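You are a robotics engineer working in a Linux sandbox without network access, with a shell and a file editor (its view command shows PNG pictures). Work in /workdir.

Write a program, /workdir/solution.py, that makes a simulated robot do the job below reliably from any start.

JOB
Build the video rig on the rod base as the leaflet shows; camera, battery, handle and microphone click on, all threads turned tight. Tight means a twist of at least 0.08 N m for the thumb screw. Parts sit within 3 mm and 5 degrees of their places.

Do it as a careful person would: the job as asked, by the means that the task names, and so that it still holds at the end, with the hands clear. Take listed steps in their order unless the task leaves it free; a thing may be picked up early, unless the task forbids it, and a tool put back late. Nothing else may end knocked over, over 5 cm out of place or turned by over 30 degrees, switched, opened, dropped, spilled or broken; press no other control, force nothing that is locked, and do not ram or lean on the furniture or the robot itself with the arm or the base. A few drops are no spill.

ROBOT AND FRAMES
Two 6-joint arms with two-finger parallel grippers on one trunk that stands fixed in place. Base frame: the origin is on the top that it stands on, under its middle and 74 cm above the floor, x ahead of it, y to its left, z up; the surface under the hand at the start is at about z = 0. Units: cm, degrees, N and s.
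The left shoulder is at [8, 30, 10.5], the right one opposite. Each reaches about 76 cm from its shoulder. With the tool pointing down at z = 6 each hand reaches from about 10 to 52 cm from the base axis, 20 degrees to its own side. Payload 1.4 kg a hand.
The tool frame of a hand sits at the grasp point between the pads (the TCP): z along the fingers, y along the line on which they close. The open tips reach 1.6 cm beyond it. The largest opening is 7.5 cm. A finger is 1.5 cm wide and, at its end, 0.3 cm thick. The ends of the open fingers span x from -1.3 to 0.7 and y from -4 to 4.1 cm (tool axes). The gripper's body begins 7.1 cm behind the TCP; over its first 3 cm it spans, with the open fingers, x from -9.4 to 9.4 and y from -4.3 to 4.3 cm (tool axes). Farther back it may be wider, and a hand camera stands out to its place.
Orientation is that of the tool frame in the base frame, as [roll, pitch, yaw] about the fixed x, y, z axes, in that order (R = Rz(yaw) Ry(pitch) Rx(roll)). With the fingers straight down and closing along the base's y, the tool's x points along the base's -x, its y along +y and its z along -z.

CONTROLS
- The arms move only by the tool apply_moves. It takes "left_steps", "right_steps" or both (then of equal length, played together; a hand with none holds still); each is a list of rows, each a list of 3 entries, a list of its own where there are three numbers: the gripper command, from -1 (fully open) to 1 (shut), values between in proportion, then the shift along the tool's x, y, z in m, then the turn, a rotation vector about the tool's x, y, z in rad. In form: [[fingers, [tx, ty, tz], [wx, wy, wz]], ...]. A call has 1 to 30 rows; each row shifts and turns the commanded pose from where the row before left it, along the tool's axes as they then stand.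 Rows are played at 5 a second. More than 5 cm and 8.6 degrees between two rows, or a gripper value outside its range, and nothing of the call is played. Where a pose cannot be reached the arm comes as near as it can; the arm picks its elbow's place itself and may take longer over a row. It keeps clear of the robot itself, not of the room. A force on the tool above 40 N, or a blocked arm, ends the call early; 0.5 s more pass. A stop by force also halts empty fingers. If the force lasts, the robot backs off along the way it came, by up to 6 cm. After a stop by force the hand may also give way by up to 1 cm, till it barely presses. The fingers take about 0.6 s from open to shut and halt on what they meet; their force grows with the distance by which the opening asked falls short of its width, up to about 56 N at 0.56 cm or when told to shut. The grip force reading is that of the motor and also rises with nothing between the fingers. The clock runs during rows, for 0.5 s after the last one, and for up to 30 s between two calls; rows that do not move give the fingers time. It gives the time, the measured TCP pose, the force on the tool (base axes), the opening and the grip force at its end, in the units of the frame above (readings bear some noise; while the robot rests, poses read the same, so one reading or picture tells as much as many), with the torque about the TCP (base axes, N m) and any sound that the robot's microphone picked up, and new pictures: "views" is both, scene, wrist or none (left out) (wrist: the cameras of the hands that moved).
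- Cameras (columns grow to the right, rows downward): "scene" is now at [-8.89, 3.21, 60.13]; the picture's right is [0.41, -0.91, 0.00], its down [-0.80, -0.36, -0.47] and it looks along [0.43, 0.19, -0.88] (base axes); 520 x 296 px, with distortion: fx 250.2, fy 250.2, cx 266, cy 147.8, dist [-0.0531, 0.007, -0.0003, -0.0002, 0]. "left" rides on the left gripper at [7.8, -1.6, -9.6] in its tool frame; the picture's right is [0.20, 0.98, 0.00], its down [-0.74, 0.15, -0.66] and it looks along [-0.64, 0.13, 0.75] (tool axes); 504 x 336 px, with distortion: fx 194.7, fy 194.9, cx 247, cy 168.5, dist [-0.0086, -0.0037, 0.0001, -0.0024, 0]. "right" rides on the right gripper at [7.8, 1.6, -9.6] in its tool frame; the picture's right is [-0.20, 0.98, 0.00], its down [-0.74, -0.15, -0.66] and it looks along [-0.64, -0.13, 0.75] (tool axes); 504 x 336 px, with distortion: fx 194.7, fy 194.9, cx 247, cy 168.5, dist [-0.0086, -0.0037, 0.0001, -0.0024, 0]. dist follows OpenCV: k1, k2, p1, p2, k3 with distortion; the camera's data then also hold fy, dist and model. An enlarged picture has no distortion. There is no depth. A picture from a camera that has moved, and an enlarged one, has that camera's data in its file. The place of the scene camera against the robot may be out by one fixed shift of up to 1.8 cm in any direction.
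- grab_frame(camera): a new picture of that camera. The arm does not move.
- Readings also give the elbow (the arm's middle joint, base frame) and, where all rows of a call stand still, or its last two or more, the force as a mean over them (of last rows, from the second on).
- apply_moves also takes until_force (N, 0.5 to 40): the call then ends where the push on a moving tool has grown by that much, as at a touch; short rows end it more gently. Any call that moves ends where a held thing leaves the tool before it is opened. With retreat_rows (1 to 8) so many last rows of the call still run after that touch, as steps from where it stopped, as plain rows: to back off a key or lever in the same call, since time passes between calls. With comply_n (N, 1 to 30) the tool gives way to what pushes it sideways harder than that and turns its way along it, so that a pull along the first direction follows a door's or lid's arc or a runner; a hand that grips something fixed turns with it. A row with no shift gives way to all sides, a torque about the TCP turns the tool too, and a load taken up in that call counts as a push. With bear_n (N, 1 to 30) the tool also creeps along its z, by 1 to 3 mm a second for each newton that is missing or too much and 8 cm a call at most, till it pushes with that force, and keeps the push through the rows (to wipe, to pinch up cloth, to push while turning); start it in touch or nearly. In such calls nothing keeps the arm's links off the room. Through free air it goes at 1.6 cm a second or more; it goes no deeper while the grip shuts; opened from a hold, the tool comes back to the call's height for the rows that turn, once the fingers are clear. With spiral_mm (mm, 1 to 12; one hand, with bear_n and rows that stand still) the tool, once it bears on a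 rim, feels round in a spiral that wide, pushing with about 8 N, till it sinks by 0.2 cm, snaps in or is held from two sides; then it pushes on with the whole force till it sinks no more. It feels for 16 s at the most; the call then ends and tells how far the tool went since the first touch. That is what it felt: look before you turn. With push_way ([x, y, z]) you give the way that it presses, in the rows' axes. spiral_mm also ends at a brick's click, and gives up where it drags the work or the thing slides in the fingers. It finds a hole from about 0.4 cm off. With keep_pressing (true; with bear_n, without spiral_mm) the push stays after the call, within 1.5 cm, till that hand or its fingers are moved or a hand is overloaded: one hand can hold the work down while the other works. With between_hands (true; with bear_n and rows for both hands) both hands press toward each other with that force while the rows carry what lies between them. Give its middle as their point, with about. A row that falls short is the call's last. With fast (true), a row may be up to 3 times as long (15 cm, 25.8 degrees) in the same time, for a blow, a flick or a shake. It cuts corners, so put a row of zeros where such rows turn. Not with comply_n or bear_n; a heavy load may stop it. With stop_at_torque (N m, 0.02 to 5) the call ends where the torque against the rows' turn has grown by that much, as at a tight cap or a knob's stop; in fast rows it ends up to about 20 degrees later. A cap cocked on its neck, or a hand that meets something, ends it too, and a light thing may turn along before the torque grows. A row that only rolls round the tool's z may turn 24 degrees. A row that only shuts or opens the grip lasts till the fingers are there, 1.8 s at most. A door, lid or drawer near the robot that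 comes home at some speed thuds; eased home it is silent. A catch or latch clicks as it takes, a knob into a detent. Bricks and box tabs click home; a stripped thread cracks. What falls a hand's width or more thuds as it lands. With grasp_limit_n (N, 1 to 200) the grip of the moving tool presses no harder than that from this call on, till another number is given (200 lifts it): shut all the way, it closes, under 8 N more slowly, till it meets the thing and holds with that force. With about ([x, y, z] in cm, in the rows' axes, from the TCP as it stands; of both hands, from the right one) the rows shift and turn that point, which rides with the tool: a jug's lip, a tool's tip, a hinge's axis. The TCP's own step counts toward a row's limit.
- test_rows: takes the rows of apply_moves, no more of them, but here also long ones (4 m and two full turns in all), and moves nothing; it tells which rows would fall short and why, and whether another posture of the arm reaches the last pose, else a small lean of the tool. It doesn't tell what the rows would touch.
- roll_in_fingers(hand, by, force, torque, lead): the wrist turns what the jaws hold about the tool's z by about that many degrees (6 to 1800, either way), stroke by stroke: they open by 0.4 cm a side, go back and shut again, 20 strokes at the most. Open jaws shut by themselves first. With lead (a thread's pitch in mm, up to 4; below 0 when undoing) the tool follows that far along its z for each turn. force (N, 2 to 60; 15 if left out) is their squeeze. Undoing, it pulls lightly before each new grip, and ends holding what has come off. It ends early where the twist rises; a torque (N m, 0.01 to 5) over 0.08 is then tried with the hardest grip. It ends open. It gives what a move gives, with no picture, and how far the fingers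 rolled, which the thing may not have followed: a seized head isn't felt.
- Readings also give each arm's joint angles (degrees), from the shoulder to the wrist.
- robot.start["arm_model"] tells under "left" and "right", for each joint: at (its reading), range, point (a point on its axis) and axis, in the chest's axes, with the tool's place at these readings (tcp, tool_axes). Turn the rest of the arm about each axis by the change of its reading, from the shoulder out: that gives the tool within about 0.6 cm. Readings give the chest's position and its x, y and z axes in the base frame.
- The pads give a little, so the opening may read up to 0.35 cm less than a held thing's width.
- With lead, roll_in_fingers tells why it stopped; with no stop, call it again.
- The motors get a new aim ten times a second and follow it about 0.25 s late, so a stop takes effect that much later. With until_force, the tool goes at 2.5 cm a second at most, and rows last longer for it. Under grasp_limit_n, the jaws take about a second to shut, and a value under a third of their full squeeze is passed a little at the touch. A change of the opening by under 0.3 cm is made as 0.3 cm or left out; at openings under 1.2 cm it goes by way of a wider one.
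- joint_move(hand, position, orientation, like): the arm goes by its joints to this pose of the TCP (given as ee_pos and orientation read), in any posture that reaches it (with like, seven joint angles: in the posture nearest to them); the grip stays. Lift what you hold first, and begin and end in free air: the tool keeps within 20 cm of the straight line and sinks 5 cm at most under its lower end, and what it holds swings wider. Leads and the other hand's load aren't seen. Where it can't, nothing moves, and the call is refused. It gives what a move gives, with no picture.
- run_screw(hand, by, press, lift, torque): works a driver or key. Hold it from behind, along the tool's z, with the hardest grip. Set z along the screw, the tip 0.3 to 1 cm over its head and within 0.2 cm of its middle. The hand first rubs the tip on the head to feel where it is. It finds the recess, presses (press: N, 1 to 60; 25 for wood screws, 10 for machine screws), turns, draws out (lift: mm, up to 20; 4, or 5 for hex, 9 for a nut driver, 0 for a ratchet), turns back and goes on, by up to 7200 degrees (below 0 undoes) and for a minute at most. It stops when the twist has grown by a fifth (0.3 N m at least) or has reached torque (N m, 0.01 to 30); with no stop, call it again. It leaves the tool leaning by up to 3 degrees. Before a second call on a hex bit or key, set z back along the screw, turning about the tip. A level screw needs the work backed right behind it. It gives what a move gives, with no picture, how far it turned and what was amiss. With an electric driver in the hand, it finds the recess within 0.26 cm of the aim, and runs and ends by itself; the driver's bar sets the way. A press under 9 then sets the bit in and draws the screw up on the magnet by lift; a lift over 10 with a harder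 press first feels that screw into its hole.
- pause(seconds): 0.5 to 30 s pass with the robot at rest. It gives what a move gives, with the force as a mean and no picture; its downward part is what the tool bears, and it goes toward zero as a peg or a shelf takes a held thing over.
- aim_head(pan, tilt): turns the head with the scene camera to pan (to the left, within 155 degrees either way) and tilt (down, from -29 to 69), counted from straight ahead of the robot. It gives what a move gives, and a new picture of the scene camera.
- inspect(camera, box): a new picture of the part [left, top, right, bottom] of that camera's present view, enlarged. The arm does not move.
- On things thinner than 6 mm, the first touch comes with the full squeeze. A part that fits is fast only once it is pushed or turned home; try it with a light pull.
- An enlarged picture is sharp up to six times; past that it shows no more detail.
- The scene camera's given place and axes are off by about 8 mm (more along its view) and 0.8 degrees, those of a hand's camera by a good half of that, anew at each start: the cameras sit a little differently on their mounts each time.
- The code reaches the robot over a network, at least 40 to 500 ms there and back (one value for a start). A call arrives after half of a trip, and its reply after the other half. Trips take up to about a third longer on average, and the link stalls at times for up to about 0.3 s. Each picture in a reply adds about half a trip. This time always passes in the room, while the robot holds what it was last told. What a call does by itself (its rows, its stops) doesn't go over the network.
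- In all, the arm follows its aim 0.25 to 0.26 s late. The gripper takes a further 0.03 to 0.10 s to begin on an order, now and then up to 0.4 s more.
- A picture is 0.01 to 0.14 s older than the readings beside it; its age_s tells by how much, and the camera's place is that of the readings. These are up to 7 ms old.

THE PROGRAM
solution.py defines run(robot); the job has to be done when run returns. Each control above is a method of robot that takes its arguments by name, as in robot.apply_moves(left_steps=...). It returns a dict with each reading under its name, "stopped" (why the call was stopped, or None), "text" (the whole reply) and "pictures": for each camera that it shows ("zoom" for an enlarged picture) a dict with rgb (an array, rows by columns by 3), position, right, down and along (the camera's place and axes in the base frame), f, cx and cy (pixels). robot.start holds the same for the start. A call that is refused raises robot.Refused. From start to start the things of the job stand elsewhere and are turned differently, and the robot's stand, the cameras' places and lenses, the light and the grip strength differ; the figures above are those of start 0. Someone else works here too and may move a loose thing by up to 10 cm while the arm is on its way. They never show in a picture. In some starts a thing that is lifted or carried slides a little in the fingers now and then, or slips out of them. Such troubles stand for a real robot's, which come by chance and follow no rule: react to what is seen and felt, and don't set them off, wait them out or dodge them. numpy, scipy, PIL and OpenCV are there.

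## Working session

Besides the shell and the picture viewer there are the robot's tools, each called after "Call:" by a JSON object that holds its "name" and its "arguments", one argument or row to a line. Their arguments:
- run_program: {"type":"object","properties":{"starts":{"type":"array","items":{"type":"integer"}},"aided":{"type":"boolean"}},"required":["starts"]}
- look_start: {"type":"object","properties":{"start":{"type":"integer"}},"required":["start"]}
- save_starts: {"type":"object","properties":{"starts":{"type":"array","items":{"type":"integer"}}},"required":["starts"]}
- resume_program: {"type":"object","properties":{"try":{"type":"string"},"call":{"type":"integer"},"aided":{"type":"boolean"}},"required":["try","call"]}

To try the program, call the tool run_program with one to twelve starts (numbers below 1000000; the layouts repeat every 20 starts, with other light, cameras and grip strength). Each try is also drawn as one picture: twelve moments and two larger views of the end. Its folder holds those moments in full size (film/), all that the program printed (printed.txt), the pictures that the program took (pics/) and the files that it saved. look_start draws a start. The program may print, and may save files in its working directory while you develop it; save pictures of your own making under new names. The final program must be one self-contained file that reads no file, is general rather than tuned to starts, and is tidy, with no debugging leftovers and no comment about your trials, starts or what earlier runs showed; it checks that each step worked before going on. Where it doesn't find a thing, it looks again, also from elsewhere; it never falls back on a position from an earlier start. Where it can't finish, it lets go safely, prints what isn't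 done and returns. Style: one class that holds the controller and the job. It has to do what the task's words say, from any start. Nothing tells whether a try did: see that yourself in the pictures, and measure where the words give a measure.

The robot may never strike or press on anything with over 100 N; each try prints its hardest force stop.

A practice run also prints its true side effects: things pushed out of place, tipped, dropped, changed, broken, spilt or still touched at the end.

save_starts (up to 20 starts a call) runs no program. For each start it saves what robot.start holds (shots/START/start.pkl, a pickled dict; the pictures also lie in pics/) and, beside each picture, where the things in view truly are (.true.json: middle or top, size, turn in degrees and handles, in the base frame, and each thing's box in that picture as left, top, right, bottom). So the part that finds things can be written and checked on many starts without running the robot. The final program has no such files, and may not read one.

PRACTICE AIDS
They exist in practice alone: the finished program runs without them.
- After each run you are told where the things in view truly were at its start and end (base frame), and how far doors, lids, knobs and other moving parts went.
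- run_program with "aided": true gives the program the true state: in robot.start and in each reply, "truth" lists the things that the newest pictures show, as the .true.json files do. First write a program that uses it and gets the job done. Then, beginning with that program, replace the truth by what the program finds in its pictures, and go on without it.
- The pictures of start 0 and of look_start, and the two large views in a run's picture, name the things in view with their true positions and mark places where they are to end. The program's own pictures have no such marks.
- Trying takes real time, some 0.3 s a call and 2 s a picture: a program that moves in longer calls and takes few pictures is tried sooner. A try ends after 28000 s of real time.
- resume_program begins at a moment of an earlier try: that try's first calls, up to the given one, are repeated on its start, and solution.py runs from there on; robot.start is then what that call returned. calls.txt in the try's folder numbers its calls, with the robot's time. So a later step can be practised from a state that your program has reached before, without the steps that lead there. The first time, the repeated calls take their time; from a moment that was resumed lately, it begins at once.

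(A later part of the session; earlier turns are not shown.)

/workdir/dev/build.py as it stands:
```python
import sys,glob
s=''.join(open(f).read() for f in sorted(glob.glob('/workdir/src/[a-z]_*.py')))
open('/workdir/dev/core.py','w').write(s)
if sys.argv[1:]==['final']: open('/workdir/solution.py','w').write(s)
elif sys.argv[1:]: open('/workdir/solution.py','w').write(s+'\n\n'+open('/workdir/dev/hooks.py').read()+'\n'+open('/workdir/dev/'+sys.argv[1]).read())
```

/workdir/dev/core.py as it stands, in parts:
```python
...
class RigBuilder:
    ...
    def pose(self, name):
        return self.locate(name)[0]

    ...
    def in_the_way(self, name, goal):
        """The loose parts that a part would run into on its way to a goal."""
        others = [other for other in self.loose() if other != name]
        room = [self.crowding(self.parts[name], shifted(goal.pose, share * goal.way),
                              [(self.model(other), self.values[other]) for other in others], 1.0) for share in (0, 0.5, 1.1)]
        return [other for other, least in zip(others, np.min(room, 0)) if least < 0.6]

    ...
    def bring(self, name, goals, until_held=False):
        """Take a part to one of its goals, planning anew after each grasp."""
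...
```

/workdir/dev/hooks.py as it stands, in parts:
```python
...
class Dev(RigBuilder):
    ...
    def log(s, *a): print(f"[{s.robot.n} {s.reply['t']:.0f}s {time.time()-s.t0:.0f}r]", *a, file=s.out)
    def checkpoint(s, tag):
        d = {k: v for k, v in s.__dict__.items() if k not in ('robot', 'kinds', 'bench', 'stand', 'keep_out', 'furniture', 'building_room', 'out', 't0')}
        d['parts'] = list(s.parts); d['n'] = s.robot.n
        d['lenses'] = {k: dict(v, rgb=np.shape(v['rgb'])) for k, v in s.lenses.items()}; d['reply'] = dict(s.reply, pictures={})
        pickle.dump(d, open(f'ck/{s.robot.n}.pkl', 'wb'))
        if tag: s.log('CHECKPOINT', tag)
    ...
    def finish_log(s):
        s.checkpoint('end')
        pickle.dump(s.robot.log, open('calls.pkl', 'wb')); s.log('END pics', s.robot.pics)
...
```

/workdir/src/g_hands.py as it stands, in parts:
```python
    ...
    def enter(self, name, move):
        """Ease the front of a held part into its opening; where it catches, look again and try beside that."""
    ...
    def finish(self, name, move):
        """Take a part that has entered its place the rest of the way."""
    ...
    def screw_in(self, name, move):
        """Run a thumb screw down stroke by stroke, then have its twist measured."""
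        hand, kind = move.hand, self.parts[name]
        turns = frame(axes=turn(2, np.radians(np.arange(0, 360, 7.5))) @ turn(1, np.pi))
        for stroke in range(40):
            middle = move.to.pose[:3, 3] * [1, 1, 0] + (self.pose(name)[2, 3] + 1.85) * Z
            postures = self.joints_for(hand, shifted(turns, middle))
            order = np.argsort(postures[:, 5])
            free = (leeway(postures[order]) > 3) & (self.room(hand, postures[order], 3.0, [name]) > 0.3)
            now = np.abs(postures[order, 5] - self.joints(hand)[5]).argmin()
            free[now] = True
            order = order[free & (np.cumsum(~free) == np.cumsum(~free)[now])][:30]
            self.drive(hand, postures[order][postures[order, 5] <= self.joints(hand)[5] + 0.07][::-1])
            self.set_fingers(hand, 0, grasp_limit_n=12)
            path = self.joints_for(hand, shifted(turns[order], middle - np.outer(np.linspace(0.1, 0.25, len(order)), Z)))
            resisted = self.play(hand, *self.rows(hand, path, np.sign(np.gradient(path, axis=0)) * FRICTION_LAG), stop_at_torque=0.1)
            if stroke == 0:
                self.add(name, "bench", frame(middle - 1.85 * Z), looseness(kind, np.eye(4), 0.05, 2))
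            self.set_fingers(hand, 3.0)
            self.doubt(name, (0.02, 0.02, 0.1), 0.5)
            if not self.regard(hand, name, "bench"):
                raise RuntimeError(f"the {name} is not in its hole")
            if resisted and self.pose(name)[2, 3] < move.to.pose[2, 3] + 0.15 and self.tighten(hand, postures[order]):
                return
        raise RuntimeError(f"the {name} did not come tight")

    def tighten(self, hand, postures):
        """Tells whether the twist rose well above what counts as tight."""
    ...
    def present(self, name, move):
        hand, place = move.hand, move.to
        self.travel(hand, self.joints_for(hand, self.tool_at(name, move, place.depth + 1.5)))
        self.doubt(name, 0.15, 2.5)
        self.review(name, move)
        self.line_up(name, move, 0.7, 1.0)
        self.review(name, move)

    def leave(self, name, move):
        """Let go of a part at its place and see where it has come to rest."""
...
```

Call:
{"name": "resume_program", "arguments": {
  "try": "034_start4",
  "call": 269,
  "aided": true
}}

```text
start 4: the program crashed; ended at 1611 s after 243 calls; force stops 0; side effects: none; picture: runs/036_start4/film.png
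truly, at the start (base frame, cm): rig rod middle [30.8, 23.0, 1.5], turned -28.0 degrees; rig rod middle [45.2, 46.9, 1.5], turned -52.0 degrees; lens support middle [32.6, 50.3, 2.8], turned -83.0 degrees; matte box hood middle [29.8, 38.0, 6.1], turned 159.0 degrees; orange filter slide middle [43.0, 22.8, 5.8], turned -90.0 degrees; green filter slide middle [43.0, 17.2, 5.8], turned -90.0 degrees; thumb screw middle [41.5, -3.2, 1.8], turned -156.0 degrees; thumb screw middle [45.6, 27.6, 1.8], turned -127.0 degrees; box camera middle [22.2, -22.0, 3.6], turned 15.0 degrees; block battery middle [46.1, -29.0, 2.8], turned 169.0 degrees; top handle middle [46.7, -13.8, 2.1], turned 172.0 degrees; rig microphone middle [48.2, 4.2, 2.0], turned -97.0 degrees; white lead middle [42.0, -38.0, 0.3]; green lead middle [42.0, -41.5, 0.3]; yellow lead middle [42.0, -45.0, 0.3]; white plug middle [25.0, -38.0, 0.6], turned -90.0 degrees
truly, at the end (base frame, cm): rig rod middle [33.0, 12.5, 3.0], turned -90.0 degrees; rig rod middle [27.0, 12.7, 3.0], turned -90.0 degrees; lens support middle [32.6, 50.3, 2.8], turned -83.0 degrees; matte box hood middle [29.8, 38.0, 6.1], turned 159.0 degrees; orange filter slide middle [43.0, 22.8, 5.8], turned -90.0 degrees; green filter slide middle [43.0, 17.2, 5.8], turned -90.0 degrees; thumb screw middle [27.0, 9.4, 5.2], turned -131.0 degrees; thumb screw middle [33.0, 9.4, 5.2], turned 85.0 degrees; box camera middle [22.1, -22.0, 3.6], turned 15.0 degrees; block battery middle [46.1, -29.0, 2.8], turned 170.0 degrees; top handle middle [46.7, -13.8, 2.1], turned 172.0 degrees; rig microphone middle [48.1, 4.2, 2.0], turned -98.0 degrees; rod base middle [30.0, 2.0, 2.8], turned -90.0 degrees; video rig work board middle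 [35.5, 8.5, 1.5], turned -90.0 degrees; video rig leaflet middle [63.5, 14.7, 13.3], turned -90.0 degrees
Traceback (most recent call last):
  File "solution.py", line 1906, in run
    j.bring(name,[goal]);j.placed[step]=name;j.checkpoint(step)
    ~~~~~~~^^^^^^^^^^^^^
  File "solution.py", line 1788, in bring
    self.put(name, moves[0])
    ~~~~~~~~^^^^^^^^^^^^^^^^
  File "solution.py", line 1838, in put
    s.move, s.name = move, name; s.log('PUT', name, move.hand, move.to.step, to_twist(move.to.pose)); return RigBuilder.put(s, name, move)
                                                                                                             ~~~~~~~~~~~~~~^^^^^^^^^^^^^^^
  File "solution.py", line 1677, in put
    self.finish(name, move)
    ~~~~~~~~~~~^^^^^^^^^^^^
  File "solution.py", line 1684, in finish
    self.screw_in(name, move)
    ~~~~~~~~~~~~~^^^^^^^^^^^^
  File "solution.py", line 1719, in screw_in
    raise RuntimeError(f"the {name} did not come tight")
RuntimeError: the thumb screw 2 did not come tight
```

```bash
cd /workdir; cat runs/036_start4/log.txt | cut -c1-250 | grep -v "bench share" | grep -v "play .* 1 {"
```

```text
[271 861s 6r] in way []
[271 861s 6r] PLAN thumb screw 2 0.8s 14>rH l0:3.3
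[271 861s 6r] PICK thumb screw 2 right w 0.46 grasp [-1.06  0.   -1.4 ] [ 0.97 -0.    0.26]
[272 862s 8r]   route left 3 nodes 0.4s to [120.  25.  65.  55.   0.   0.]
[274 874s 13r]   route right 2 nodes 0.1s to [ 22.  38.  73.  70. -15.  90.]
[277 886s 20r]   see right:thumb screw 2 share 0.97 n 96 surprise 1.7 moved 0.11cm 1.2deg off 0.1px colour 0.83
[279 888s 22r]   see right:thumb screw 2 share 0.95 n 94 surprise 6.9 moved 0.20cm 2.4deg off 0.0px colour 0.83
[282 896s 25r]   settle in 2 [ 0.05 -0.    0.04] 0.06
[284 899s 29r] PLAN thumb screw 2 0.2s 12>rH l0:1.6
[284 899s 29r]   route right 2 nodes 0.1s to [-13.  -8. 140.  -2. -70.  59.]
[286 904s 34r]   see right:thumb screw 2 share 1.02 n 84 surprise 1.8 moved 0.17cm 3.7deg off 0.0px colour 0.90
[287 904s 34r]   see scene:thumb screw 2 share 0.93 n 70 surprise 8.4 moved 0.28cm 0.1deg off 0.2px colour 0.93
[287 904s 34r] PICK thumb screw 2 left w 1.9 grasp [0.   0.   1.85] [ 0.  0. -1.]
[288 906s 35r]   route left 3 nodes 0.1s to [ -62.   12.  135.  -51.  -21. -106.]
[292 920s 48r]   see left:bench FAILED n 9
[292 920s 48r]   see left:thumb screw 2 share 1.01 n 67 surprise 2.7 moved 0.23cm 0.7deg off 0.1px colour 0.89
[294 923s 51r]   see left:bench FAILED n 8
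[294 923s 51r]   see left:thumb screw 2 share 1.01 n 68 surprise 0.3 moved 0.06cm 0.2deg off 0.0px colour 0.88
[297 930s 57r]   settle in 2 [ 0.03  0.05 -0.02] 0.06
[300 935s 61r] PLAN thumb screw 2 0.2s 86>l0:0.2
[300 935s 61r] PUT thumb screw 2 left near thumb screw [-3.   7.4  5.2  0.   0.   0. ]
[300 935s 61r]   route right 2 nodes 0.1s to [-120.   25.   65.   55.    0.    0.]
[302 945s 71r]   route left 3 nodes 0.2s to [-36.   5. 108.  68.   0. -95.]
[305 950s 78r]   see left:thumb screw 2 share 0.98 n 51 surprise 0.1 moved 0.04cm 0.6deg off 0.0px colour 0.91
[306 950s 79r]   see scene:thumb screw 2 share 0.90 n 23 surprise 3.7 moved 0.11cm 0.4deg off 0.2px colour 0.90
[307 954s 81r]   settle in 1 [-0.01 -0.07  0.18] 0.19
[309 954s 83r]   see left:thumb screw 2 share 0.96 n 49 surprise 1.0 moved 0.02cm 0.3deg off 0.1px colour 0.92
[310 954s 83r]   see scene:thumb screw 2 share 0.98 n 20 surprise 0.2 moved 0.01cm 0.1deg off 0.1px colour 0.88
[311 957s 86r]   settle in 1 [-0.   -0.04  0.1 ] 0.11
[312 961s 92r]   advance to 0.25 got 0.50 lag [ 0.04  0.18  0.38 -0.57 -0.12  0.32] F [1.4, -0.1, 2.2] side [-0.06 -0.05  0.  ] [-0.09  0.08  0.23]
[315 970s 108r]   play left 30 {'stop_at_torque': 0.1} lag [-0.09 -0.32  1.04 -0.66 -0.85  1.86] F [0.1, -0.2, 2.3] w 1.79 []
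[317 971s 109r]   see left:thumb screw 2 share 1.00 n 70 surprise 1.3 moved 0.06cm 1.4deg off 0.2px colour 0.85
[320 990s 133r]   play left 30 {'stop_at_torque': 0.1} lag [ 0.06 -0.57  0.7  -0.43 -0.29  0.56] F [0.3, -0.7, -0.4] w 1.79 []
[322 991s 135r]   see left:thumb screw 2 share 1.01 n 67 surprise 0.5 moved 0.04cm 0.3deg off 0.1px colour 0.86
[325 1006s 152r]   play left 30 {'stop_at_torque': 0.1} lag [ 0.08  0.07  0.46 -0.33 -0.22  0.22] F [-0.5, -2.5, 2.3] w 1.79 []
[327 1008s 154r]   see left:thumb screw 2 share 1.02 n 67 surprise 0.3 moved 0.06cm 0.2deg off 0.1px colour 0.88
[330 1023s 170r]   play left 30 {'stop_at_torque': 0.1} lag [ 0.31  0.11  0.32 -0.12 -0.19  0.76] F [0.9, -1.7, 0.6] w 1.79 []
[332 1024s 172r]   see left:thumb screw 2 share 1.01 n 67 surprise 0.2 moved 0.04cm 0.0deg off 0.1px colour 0.88
[335 1039s 191r]   play left 30 {'stop_at_torque': 0.1} lag [ 0.2  -0.    0.55 -0.34 -0.03  0.71] F [0.7, -0.9, 2.1] w 1.79 []
[337 1040s 193r]   see left:thumb screw 2 share 0.99 n 67 surprise 0.2 moved 0.05cm 0.0deg off 0.1px colour 0.88
[340 1055s 209r]   play left 30 {'stop_at_torque': 0.1} lag [ 0.07 -0.11  0.68 -0.54 -0.53  0.58] F [-0.3, -1.1, 0.8] w 1.79 []
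[342 1056s 211r]   see left:thumb screw 2 share 1.02 n 67 surprise 0.1 moved 0.03cm 0.1deg off 0.1px colour 0.89
[345 1074s 229r]   play left 30 {'stop_at_torque': 0.1} lag [-0.08 -0.03  0.5  -0.29 -0.24  0.23] F [1.7, -1.4, 2.4] w 1.79 []
[347 1074s 231r]   see left:thumb screw 2 share 1.01 n 67 surprise 0.2 moved 0.05cm 0.2deg off 0.1px colour 0.91
[350 1090s 245r]   play left 30 {'stop_at_torque': 0.1} lag [ 0.15  0.01  0.48 -0.3  -0.05  0.61] F [1.1, -0.7, 2.2] w 1.79 []
[352 1091s 246r]   see left:thumb screw 2 share 1.01 n 67 surprise 0.3 moved 0.06cm 0.1deg off 0.1px colour 0.90
[355 1106s 259r]   play left 30 {'stop_at_torque': 0.1} lag [ 0.26 -0.08  0.49 -0.42  0.01  0.42] F [2.3, -3.8, 2.0] w 1.79 []
[357 1107s 263r]   see left:thumb screw 2 share 1.02 n 67 surprise 0.2 moved 0.05cm 0.1deg off 0.1px colour 0.91
[360 1122s 277r]   play left 30 {'stop_at_torque': 0.1} lag [-0.05 -0.16  0.66 -0.38 -0.51  1.22] F [0.8, -2.0, 2.7] w 1.79 []
[362 1123s 279r]   see left:thumb screw 2 share 1.01 n 67 surprise 0.2 moved 0.05cm 0.1deg off 0.1px colour 0.91
[365 1138s 291r]   play left 30 {'stop_at_torque': 0.1} lag [ 0.17 -0.23  0.57 -0.15 -0.21  1.78] F [0.0, -1.7, 0.8] w 1.79 []
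[367 1140s 293r]   see left:thumb screw 2 share 1.00 n 67 surprise 0.1 moved 0.01cm 0.2deg off 0.0px colour 0.90
[370 1155s 305r]   play left 30 {'stop_at_torque': 0.1} lag [ 0.21  0.09  0.35 -0.05 -0.12  1.23] F [0.7, -1.7, 3.5] w 1.79 []
[372 1156s 306r]   see left:thumb screw 2 share 1.00 n 67 surprise 0.0 moved 0.01cm 0.0deg off 0.0px colour 0.92
[375 1171s 320r]   play left 30 {'stop_at_torque': 0.1} lag [ 0.41 -0.3   0.67 -0.33  0.03  1.88] F [0.3, -1.3, 2.6] w 1.79 []
[377 1172s 321r]   see left:thumb screw 2 share 1.00 n 67 surprise 0.0 moved 0.00cm 0.1deg off 0.0px colour 0.92
[380 1188s 335r]   play left 30 {'stop_at_torque': 0.1} lag [ 0.11  0.26  0.16  0.11 -0.18  1.13] F [-1.1, 0.6, -0.1] w 1.79 []
[382 1189s 337r]   see left:thumb screw 2 share 1.01 n 67 surprise 0.0 moved 0.00cm 0.0deg off 0.0px colour 0.92
[385 1204s 351r]   play left 30 {'stop_at_torque': 0.1} lag [ 0.22 -0.3   0.61 -0.28 -0.17  1.55] F [0.6, -0.9, 1.2] w 1.79 []
[387 1205s 352r]   see left:thumb screw 2 share 1.00 n 67 surprise 0.1 moved 0.02cm 0.1deg off 0.0px colour 0.92
[390 1220s 365r]   play left 30 {'stop_at_torque': 0.1} lag [ 0.13 -0.31  0.72 -0.53 -0.06  1.15] F [0.3, -1.7, 0.3] w 1.79 []
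[392 1221s 367r]   see left:thumb screw 2 share 0.99 n 67 surprise 0.0 moved 0.01cm 0.1deg off 0.1px colour 0.91
[395 1236s 380r]   play left 30 {'stop_at_torque': 0.1} lag [ 0.31 -0.16  0.65 -0.42 -0.02  1.34] F [-0.1, -1.6, 1.5] w 1.79 []
[397 1237s 382r]   see left:thumb screw 2 share 1.01 n 67 surprise 0.0 moved 0.00cm 0.0deg off 0.0px colour 0.91
[400 1252s 396r]   play left 30 {'stop_at_torque': 0.1} lag [ 0.08  0.    0.39 -0.08 -0.34  1.51] F [-0.3, -2.6, 2.6] w 1.79 []
[402 1253s 398r]   see left:thumb screw 2 share 1.00 n 67 surprise 0.0 moved 0.01cm 0.1deg off 0.1px colour 0.91
[405 1268s 411r]   play left 30 {'stop_at_torque': 0.1} lag [ 0.04 -0.11  0.59 -0.21 -0.34  1.62] F [0.2, -1.0, 2.3] w 1.79 []
[407 1270s 413r]   see left:thumb screw 2 share 1.02 n 67 surprise 0.0 moved 0.01cm 0.1deg off 0.0px colour 0.90
[410 1285s 426r]   play left 30 {'stop_at_torque': 0.1} lag [-0.17 -0.06  0.46 -0.21 -0.63  0.81] F [0.2, -1.8, 3.3] w 1.79 []
[412 1286s 428r]   see left:thumb screw 2 share 1.01 n 67 surprise 0.1 moved 0.02cm 0.0deg off 0.0px colour 0.91
[415 1301s 442r]   play left 30 {'stop_at_torque': 0.1} lag [ 0.18 -0.59  1.09 -0.91 -0.41  1.2 ] F [0.2, -1.4, 0.3] w 1.79 []
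[417 1302s 443r]   see left:thumb screw 2 share 0.98 n 67 surprise 0.1 moved 0.02cm 0.1deg off 0.0px colour 0.91
[420 1317s 460r]   play left 30 {'stop_at_torque': 0.1} lag [ 0.11  0.28  0.11  0.25 -0.46  1.44] F [0.5, -1.8, 2.1] w 1.79 []
[422 1318s 462r]   see left:thumb screw 2 share 1.00 n 67 surprise 0.0 moved 0.01cm 0.1deg off 0.0px colour 0.92
[425 1334s 478r]   play left 30 {'stop_at_torque': 0.1} lag [ 0.22 -0.51  0.95 -0.68 -0.07  1.56] F [-1.2, -0.9, 2.0] w 1.79 []
[427 1335s 479r]   see left:thumb screw 2 share 1.00 n 67 surprise 0.1 moved 0.01cm 0.2deg off 0.0px colour 0.91
[430 1350s 494r]   play left 30 {'stop_at_torque': 0.1} lag [ 0.05  0.21  0.14  0.15 -0.26  1.29] F [0.7, -2.2, 1.9] w 1.79 []
[432 1351s 496r]   see left:thumb screw 2 share 1.00 n 67 surprise 0.0 moved 0.00cm 0.1deg off 0.0px colour 0.92
[435 1366s 511r]   play left 30 {'stop_at_torque': 0.1} lag [ 0.4  -0.11  0.54 -0.24 -0.5   1.89] F [1.1, -1.9, 1.6] w 1.79 []
[437 1367s 513r]   see left:thumb screw 2 share 0.98 n 67 surprise 0.0 moved 0.00cm 0.1deg off 0.0px colour 0.91
[440 1382s 529r]   play left 30 {'stop_at_torque': 0.1} lag [ 0.31 -0.1   0.39 -0.05 -0.35  1.4 ] F [0.8, -0.9, 3.1] w 1.79 []
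[442 1383s 531r]   see left:thumb screw 2 share 1.01 n 67 surprise 0.0 moved 0.01cm 0.1deg off 0.0px colour 0.91
[445 1399s 547r]   play left 30 {'stop_at_torque': 0.1} lag [ 0.   -0.34  0.63 -0.36 -0.38  0.99] F [-0.3, -0.4, 0.8] w 1.79 []
[447 1400s 548r]   see left:thumb screw 2 share 1.01 n 67 surprise 0.1 moved 0.01cm 0.1deg off 0.0px colour 0.91
[450 1416s 564r]   play left 30 {'stop_at_torque': 0.1} lag [ 0.21 -0.52  0.84 -0.62 -0.18  1.35] F [-1.8, 0.8, 2.0] w 1.79 []
[452 1416s 566r]   see left:thumb screw 2 share 1.00 n 67 surprise 0.0 moved 0.00cm 0.0deg off 0.0px colour 0.92
[455 1432s 582r]   play left 30 {'stop_at_torque': 0.1} lag [ 0.18 -0.08  0.48 -0.21 -0.4   1.38] F [0.2, 0.2, 1.0] w 1.79 []
[457 1433s 583r]   see left:thumb screw 2 share 1.00 n 67 surprise 0.0 moved 0.00cm 0.1deg off 0.0px colour 0.91
[460 1448s 599r]   play left 30 {'stop_at_torque': 0.1} lag [ 0.12 -0.12  0.43 -0.06 -0.2   1.62] F [0.6, -2.0, 1.1] w 1.79 []
[462 1449s 601r]   see left:thumb screw 2 share 0.99 n 67 surprise 0.0 moved 0.01cm 0.1deg off 0.0px colour 0.90
[465 1464s 616r]   play left 30 {'stop_at_torque': 0.1} lag [ 0.22 -0.31  0.8  -0.45 -0.39  1.73] F [0.1, -2.4, 0.3] w 1.79 []
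[467 1465s 618r]   see left:thumb screw 2 share 1.01 n 67 surprise 0.0 moved 0.01cm 0.0deg off 0.0px colour 0.92
[470 1480s 631r]   play left 30 {'stop_at_torque': 0.1} lag [ 0.11 -0.04  0.36 -0.08 -0.25  1.27] F [0.8, -1.4, 1.5] w 1.79 []
[472 1481s 632r]   see left:thumb screw 2 share 1.00 n 67 surprise 0.1 moved 0.01cm 0.2deg off 0.0px colour 0.90
[475 1496s 646r]   play left 30 {'stop_at_torque': 0.1} lag [ 0.02  0.09  0.27  0.02 -0.26  1.43] F [2.0, -3.4, 1.7] w 1.79 []
[477 1497s 648r]   see left:thumb screw 2 share 1.01 n 67 surprise 0.0 moved 0.00cm 0.1deg off 0.0px colour 0.91
[480 1512s 661r]   play left 30 {'stop_at_torque': 0.1} lag [ 0.02 -0.3   0.65 -0.31 -0.34  1.28] F [1.8, -2.9, 2.1] w 1.79 []
[482 1514s 663r]   see left:thumb screw 2 share 0.98 n 67 surprise 0.1 moved 0.02cm 0.1deg off 0.1px colour 0.92
[485 1529s 678r]   play left 30 {'stop_at_torque': 0.1} lag [ 0.14  0.    0.23  0.05 -0.36  1.4 ] F [2.8, -4.0, 1.7] w 1.79 []
[487 1530s 679r]   see left:thumb screw 2 share 1.00 n 67 surprise 0.0 moved 0.00cm 0.1deg off 0.0px colour 0.92
[490 1545s 693r]   play left 30 {'stop_at_torque': 0.1} lag [ 0.2  -0.03  0.43 -0.15 -0.16  1.42] F [0.4, -1.0, 2.0] w 1.79 []
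[492 1546s 695r]   see left:thumb screw 2 share 0.99 n 67 surprise 0.1 moved 0.01cm 0.2deg off 0.0px colour 0.91
[495 1561s 708r]   play left 30 {'stop_at_torque': 0.1} lag [ 0.01 -0.5   0.95 -0.68 -0.48  1.33] F [-1.0, -1.7, 2.2] w 1.79 []
[497 1562s 710r]   see left:thumb screw 2 share 1.01 n 67 surprise 0.1 moved 0.01cm 0.2deg off 0.0px colour 0.90
[500 1577s 724r]   play left 30 {'stop_at_torque': 0.1} lag [ 0.3  -0.19  0.58 -0.29 -0.1   1.63] F [0.8, -2.7, 1.7] w 1.79 []
[502 1578s 725r]   see left:thumb screw 2 share 1.00 n 67 surprise 0.0 moved 0.00cm 0.2deg off 0.0px colour 0.92
[505 1594s 740r]   play left 30 {'stop_at_torque': 0.1} lag [ 0.23  0.38  0.    0.31 -0.08  1.31] F [0.4, -1.8, 1.7] w 1.79 []
[507 1595s 742r]   see left:thumb screw 2 share 1.01 n 67 surprise 0.1 moved 0.01cm 0.2deg off 0.0px colour 0.92
[510 1610s 757r]   play left 30 {'stop_at_torque': 0.1} lag [ 0.03  0.17  0.39 -0.14 -0.37  1.36] F [0.7, -1.7, 2.2] w 1.79 []
[512 1611s 759r]   see left:thumb screw 2 share 1.02 n 67 surprise 0.0 moved 0.01cm 0.0deg off 0.0px colour 0.92
[512 1611s 759r] CHECKPOINT end
[512 1611s 759r] END pics 52
```

```bash
cd /workdir; python3 - <<'E'
p='src/g_hands.py';s=open(p).read()
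s=s.replace("grasp_limit_n=12)","grasp_limit_n=20)")
s=s.replace('''stop_at_torque=0.1)
''','''stop_at_torque=0.1)
            resisted = resisted or self.lag[hand][5] > np.radians(1)
''')
s=s.replace('''            if resisted and self.pose(name)[2, 3] < move.to.pose[2, 3] + 0.15 and self.tighten(hand, postures[order]):
''','''            if self.pose(name)[2, 3] < move.to.pose[2, 3] + (0.15 if resisted else 0) and self.tighten(hand, postures[order]):
''').replace("for stroke in range(40):","for stroke in range(30):")
open(p,'w').write(s)
E
cat > dev/lg.sh <<'E'
#!/bin/bash
# usage: lg.sh RUN [from-call]
f=$(ls -d /workdir/runs/$1*/log.txt | head -1)
awk -v n=${2:-0} '{split($1,a,"[");if(a[2]+0>=n)print}' $f | grep -v -E "bench share|bench FAILED|play (left|right) 1 \{(\}|'grasp)|route |stop_at_torque" | sed -E 's/ +/ /g; s/surprise/sur/; s/ off [0-9.]+px//' | cut -c1-${3:-210}
E
chmod +x dev/lg.sh
cat > dev/x3.py <<'E'
def run(robot):
    j=Dev(robot,'/workdir/runs/036_start4/ck/362.pkl');m,name=j.move,j.name;h=m.hand
    try:
        j.screw_in(name,m);j.leave(name,m);j.placed['near thumb screw']=name;j.checkpoint('screws')
        for step,name in (('lens support','lens support'),):
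            goal=j.goal(step);j.log('in way',j.in_the_way(name,goal))
            j.bring(name,[goal]);j.placed[step]=name;j.checkpoint(step)
        name='camera';goal=j.goal(name)
        m=j.bring(name,[goal],True);j.move=m;j.name=name;j.present(name,m);j.enter(name,m);j.finish(name,m)
    finally: j.finish_log()
E
python3 dev/build.py x3.py
```

```text
(no output)
```

Call:
{"name": "resume_program", "arguments": {
  "try": "036_start4",
  "call": 362,
  "aided": true
}}

```text
start 4: the program ran to its end; ended at 1318 s after 85 calls; force stops 0; side effects: rig camera is still touched; picture: runs/037_start4/film.png
truly, at the start (base frame, cm): rig rod middle [30.8, 23.0, 1.5], turned -28.0 degrees; rig rod middle [45.2, 46.9, 1.5], turned -52.0 degrees; lens support middle [32.6, 50.3, 2.8], turned -83.0 degrees; matte box hood middle [29.8, 38.0, 6.1], turned 159.0 degrees; orange filter slide middle [43.0, 22.8, 5.8], turned -90.0 degrees; green filter slide middle [43.0, 17.2, 5.8], turned -90.0 degrees; thumb screw middle [41.5, -3.2, 1.8], turned -156.0 degrees; thumb screw middle [45.6, 27.6, 1.8], turned -127.0 degrees; box camera middle [22.2, -22.0, 3.6], turned 15.0 degrees; block battery middle [46.1, -29.0, 2.8], turned 169.0 degrees; top handle middle [46.7, -13.8, 2.1], turned 172.0 degrees; rig microphone middle [48.2, 4.2, 2.0], turned -97.0 degrees; white lead middle [42.0, -38.0, 0.3]; green lead middle [42.0, -41.5, 0.3]; yellow lead middle [42.0, -45.0, 0.3]; white plug middle [25.0, -38.0, 0.6], turned -90.0 degrees
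truly, at the end (base frame, cm): rig rod middle [32.9, 12.5, 3.0], turned -90.0 degrees; rig rod middle [26.9, 12.7, 3.0], turned -89.0 degrees; lens support middle [29.9, 13.4, 3.6], turned -90.0 degrees; matte box hood middle [29.8, 38.0, 6.1], turned 159.0 degrees; orange filter slide middle [43.0, 22.8, 5.8], turned -90.0 degrees; green filter slide middle [43.0, 17.2, 5.8], turned -90.0 degrees; thumb screw middle [27.0, 9.4, 5.2], turned -131.0 degrees; thumb screw middle [33.0, 9.4, 5.2], turned 85.0 degrees; box camera middle [30.0, 6.7, 8.3], turned -90.0 degrees; block battery middle [46.1, -29.0, 2.8], turned 159.0 degrees; top handle middle [46.7, -13.8, 2.1], turned 172.0 degrees; rig microphone middle [48.2, 4.2, 2.0], turned -98.0 degrees; rod base middle [30.0, 2.0, 2.8], turned -90.0 degrees; video rig work board middle [35.5, 8.5, 1.5], turned -90.0 degrees; video rig leaflet middle [63.5, 14.7, 13.3], turned -90.0 degrees
```

```bash
cd /workdir; dev/lg.sh 037
```

```text
[367 1141s 20r] see left:thumb screw 2 share 1.00 n 67 sur 1.6 moved 0.05cm 2.4deg colour 0.93
[370 1152s 25r] settle in 2 [-0. -0.03 -0.02] 0.04
[375 1169s 42r] see left:thumb screw 2 share 0.91 n 67 sur 1.5 moved 0.04cm 0.5deg colour 0.95
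[376 1169s 43r] see scene:thumb screw 2 share 0.96 n 57 sur 1.4 moved 0.03cm 0.4deg colour 0.94
[376 1169s 43r] LEFT thumb screw 2 [-3.02 7.4 5.22 -0.01 0.03 -0. ] off [ 0.03 60.03] [([27.0, 9.4, 5.2], -131.0, 0), ([33.0, 9.4, 5.2], 85.0, 0)]
[376 1169s 43r] CHECKPOINT screws
[376 1169s 43r] in way []
[376 1169s 43r] PLAN lens support 0.1s 14>l15:0.7
[376 1169s 43r] PICK lens support left w 1.8 grasp [-0.18 0. 2.38] [ 0.26 0. -0.97]
[379 1176s 47r] see left:lens support share 0.97 n 224 sur 4.2 moved 0.04cm 2.4deg colour 0.88
[381 1179s 49r] see left:lens support share 0.98 n 213 sur 1.7 moved 0.09cm 1.2deg colour 0.86
[384 1186s 54r] settle in 2 [0.01 0.04 0. ] 0.04
[386 1190s 58r] PLAN lens support 0.1s 14>l14:0.2
[386 1190s 58r] PUT lens support left lens support [ 0. 11.4 1.7 0. 0. 0. ]
[389 1196s 66r] see left:lens support share 0.99 n 139 sur 0.1 moved 0.03cm 0.8deg colour 0.84
[390 1196s 67r] see scene:lens support share 0.98 n 91 sur 1.0 moved 0.01cm 0.3deg colour 0.79
[391 1199s 70r] settle in 1 [-0.03 0.06 -0. ] 0.08
[393 1199s 72r] see left:lens support share 0.98 n 139 sur 0.1 moved 0.00cm 0.1deg colour 0.87
[394 1199s 73r] see scene:lens support share 0.97 n 89 sur 1.0 moved 0.02cm 0.2deg colour 0.80
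[395 1203s 75r] settle in 1 [ 0.04 -0.04 0.02] 0.07
[396 1206s 79r] advance to 6.35 got 6.53 lag [-0.23 -0.1 0.13 -0.29 -0.04 -0.17] F [0.0, -1.0, -0.7] side [-0.01 0. 0. ] [0.11 0.26 0.19]
[398 1213s 91r] advance to 0.00 got 0.21 lag [-0.1 -0.03 -0.09 -0.27 0.14 -0.25] F [-0.1, 0.7, -1.1] side [-0.08 0. -0.05] [ 0.39 0.19 -0.05]
[399 1216s 95r] advance to -0.21 got -0.03 lag [ 0.02 0.07 -0.12 -0.27 0.36 -0.17] F [0.3, 1.1, -1.0] side [-0.09 -0. -0.03] [ 0.51 0.06 -0.11]
[404 1220s 100r] see left:lens support share 0.97 n 190 sur 4.2 moved 0.11cm 0.3deg colour 0.89
[405 1220s 101r] see scene:lens support share 0.93 n 76 sur 1.2 moved 0.03cm 0.2deg colour 0.79
[405 1220s 101r] LEFT lens support [-0.08 11.41 1.62 0. 0. -0. ] off [0.12 0.17] [([29.9, 13.4, 3.6], -90.0, 1)]
[405 1220s 101r] CHECKPOINT lens support
[405 1220s 101r] PLAN camera 0.4s 28>lH r15:3.7
[405 1220s 101r] PICK camera left w 4.8 grasp [0.78 6. 2.9 ] [-0.87 -0. 0.5 ]
[409 1231s 108r] see left:camera share 0.90 n 326 sur 0.5 moved 0.05cm 0.7deg colour 0.87
[411 1234s 111r] see left:camera share 0.84 n 335 sur 0.3 moved 0.04cm 0.4deg colour 0.87
[414 1242s 115r] settle in 2 [ 0.02 -0.02 -0.06] 0.06
[416 1246s 122r] PLAN camera 0.2s 24>lH r15:1.1
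[418 1250s 129r] see left:camera share 0.93 n 316 sur 1.1 moved 0.17cm 2.0deg colour 0.85
[419 1250s 130r] see scene:camera share 0.99 n 350 sur 2.7 moved 0.12cm 0.2deg colour 0.87
[419 1250s 130r] PICK camera right w 5.6 grasp [0. 2.17 4.3 ] [ 0. 0.26 -0.97]
[424 1267s 146r] see right:camera share 0.94 n 368 sur 4.7 moved 0.29cm 0.9deg colour 0.84
[426 1269s 149r] see right:camera share 0.91 n 363 sur 0.1 moved 0.04cm 0.1deg colour 0.81
[429 1277s 158r] settle in 2 [-0.05 -0.02 0.08] 0.10
[432 1282s 164r] PLAN camera 0.3s 81>r15:0.2
[438 1303s 191r] see right:camera share 0.92 n 350 sur 0.4 moved 0.12cm 0.5deg colour 0.76
[439 1303s 192r] see scene:camera share 1.00 n 251 sur 6.4 moved 0.09cm 0.3deg colour 0.82
[441 1308s 198r] settle in 2 [-0.08 0.02 -0.27] 0.32
[443 1308s 200r] see right:camera share 0.93 n 351 sur 0.7 moved 0.02cm 0.1deg colour 0.75
[444 1308s 201r] see scene:camera share 1.01 n 323 sur 0.9 moved 0.02cm 0.1deg colour 0.82
[445 1312s 205r] settle in 1 [-0.03 0.05 -0.02] 0.06
[446 1316s 211r] advance to -0.05 got 0.20 lag [ 0. 0.14 0.31 -0.19 -0.02 0.01] F [0.4, 0.2, -3.9] side [0.04 0.04 0. ] [ 0.21 -0.17 0. ]
[447 1318s 217r] advance to -0.80 got 0.18 lag [-0.05 1.03 0.56 -0.65 -0.01 -0.11] F [-1.7, -2.8, -4.1] side [-0.08 0.04 0. ] [ 0.77 -0.51 0. ]
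[447 1318s 217r] CHECKPOINT end
[447 1318s 217r] END pics 27
```

```bash
cd /workdir; wc -l src/*.py dev/hooks.py dev/x3.py
```

```text
   479 src/a_geo.py
   129 src/b_arm.py
   227 src/c_parts.py
   348 src/d_belief.py
   199 src/e_move.py
   194 src/f_plan.py
   185 src/g_hands.py
    31 src/h_job.py
   104 dev/hooks.py
    10 dev/x3.py
  1906 total
```

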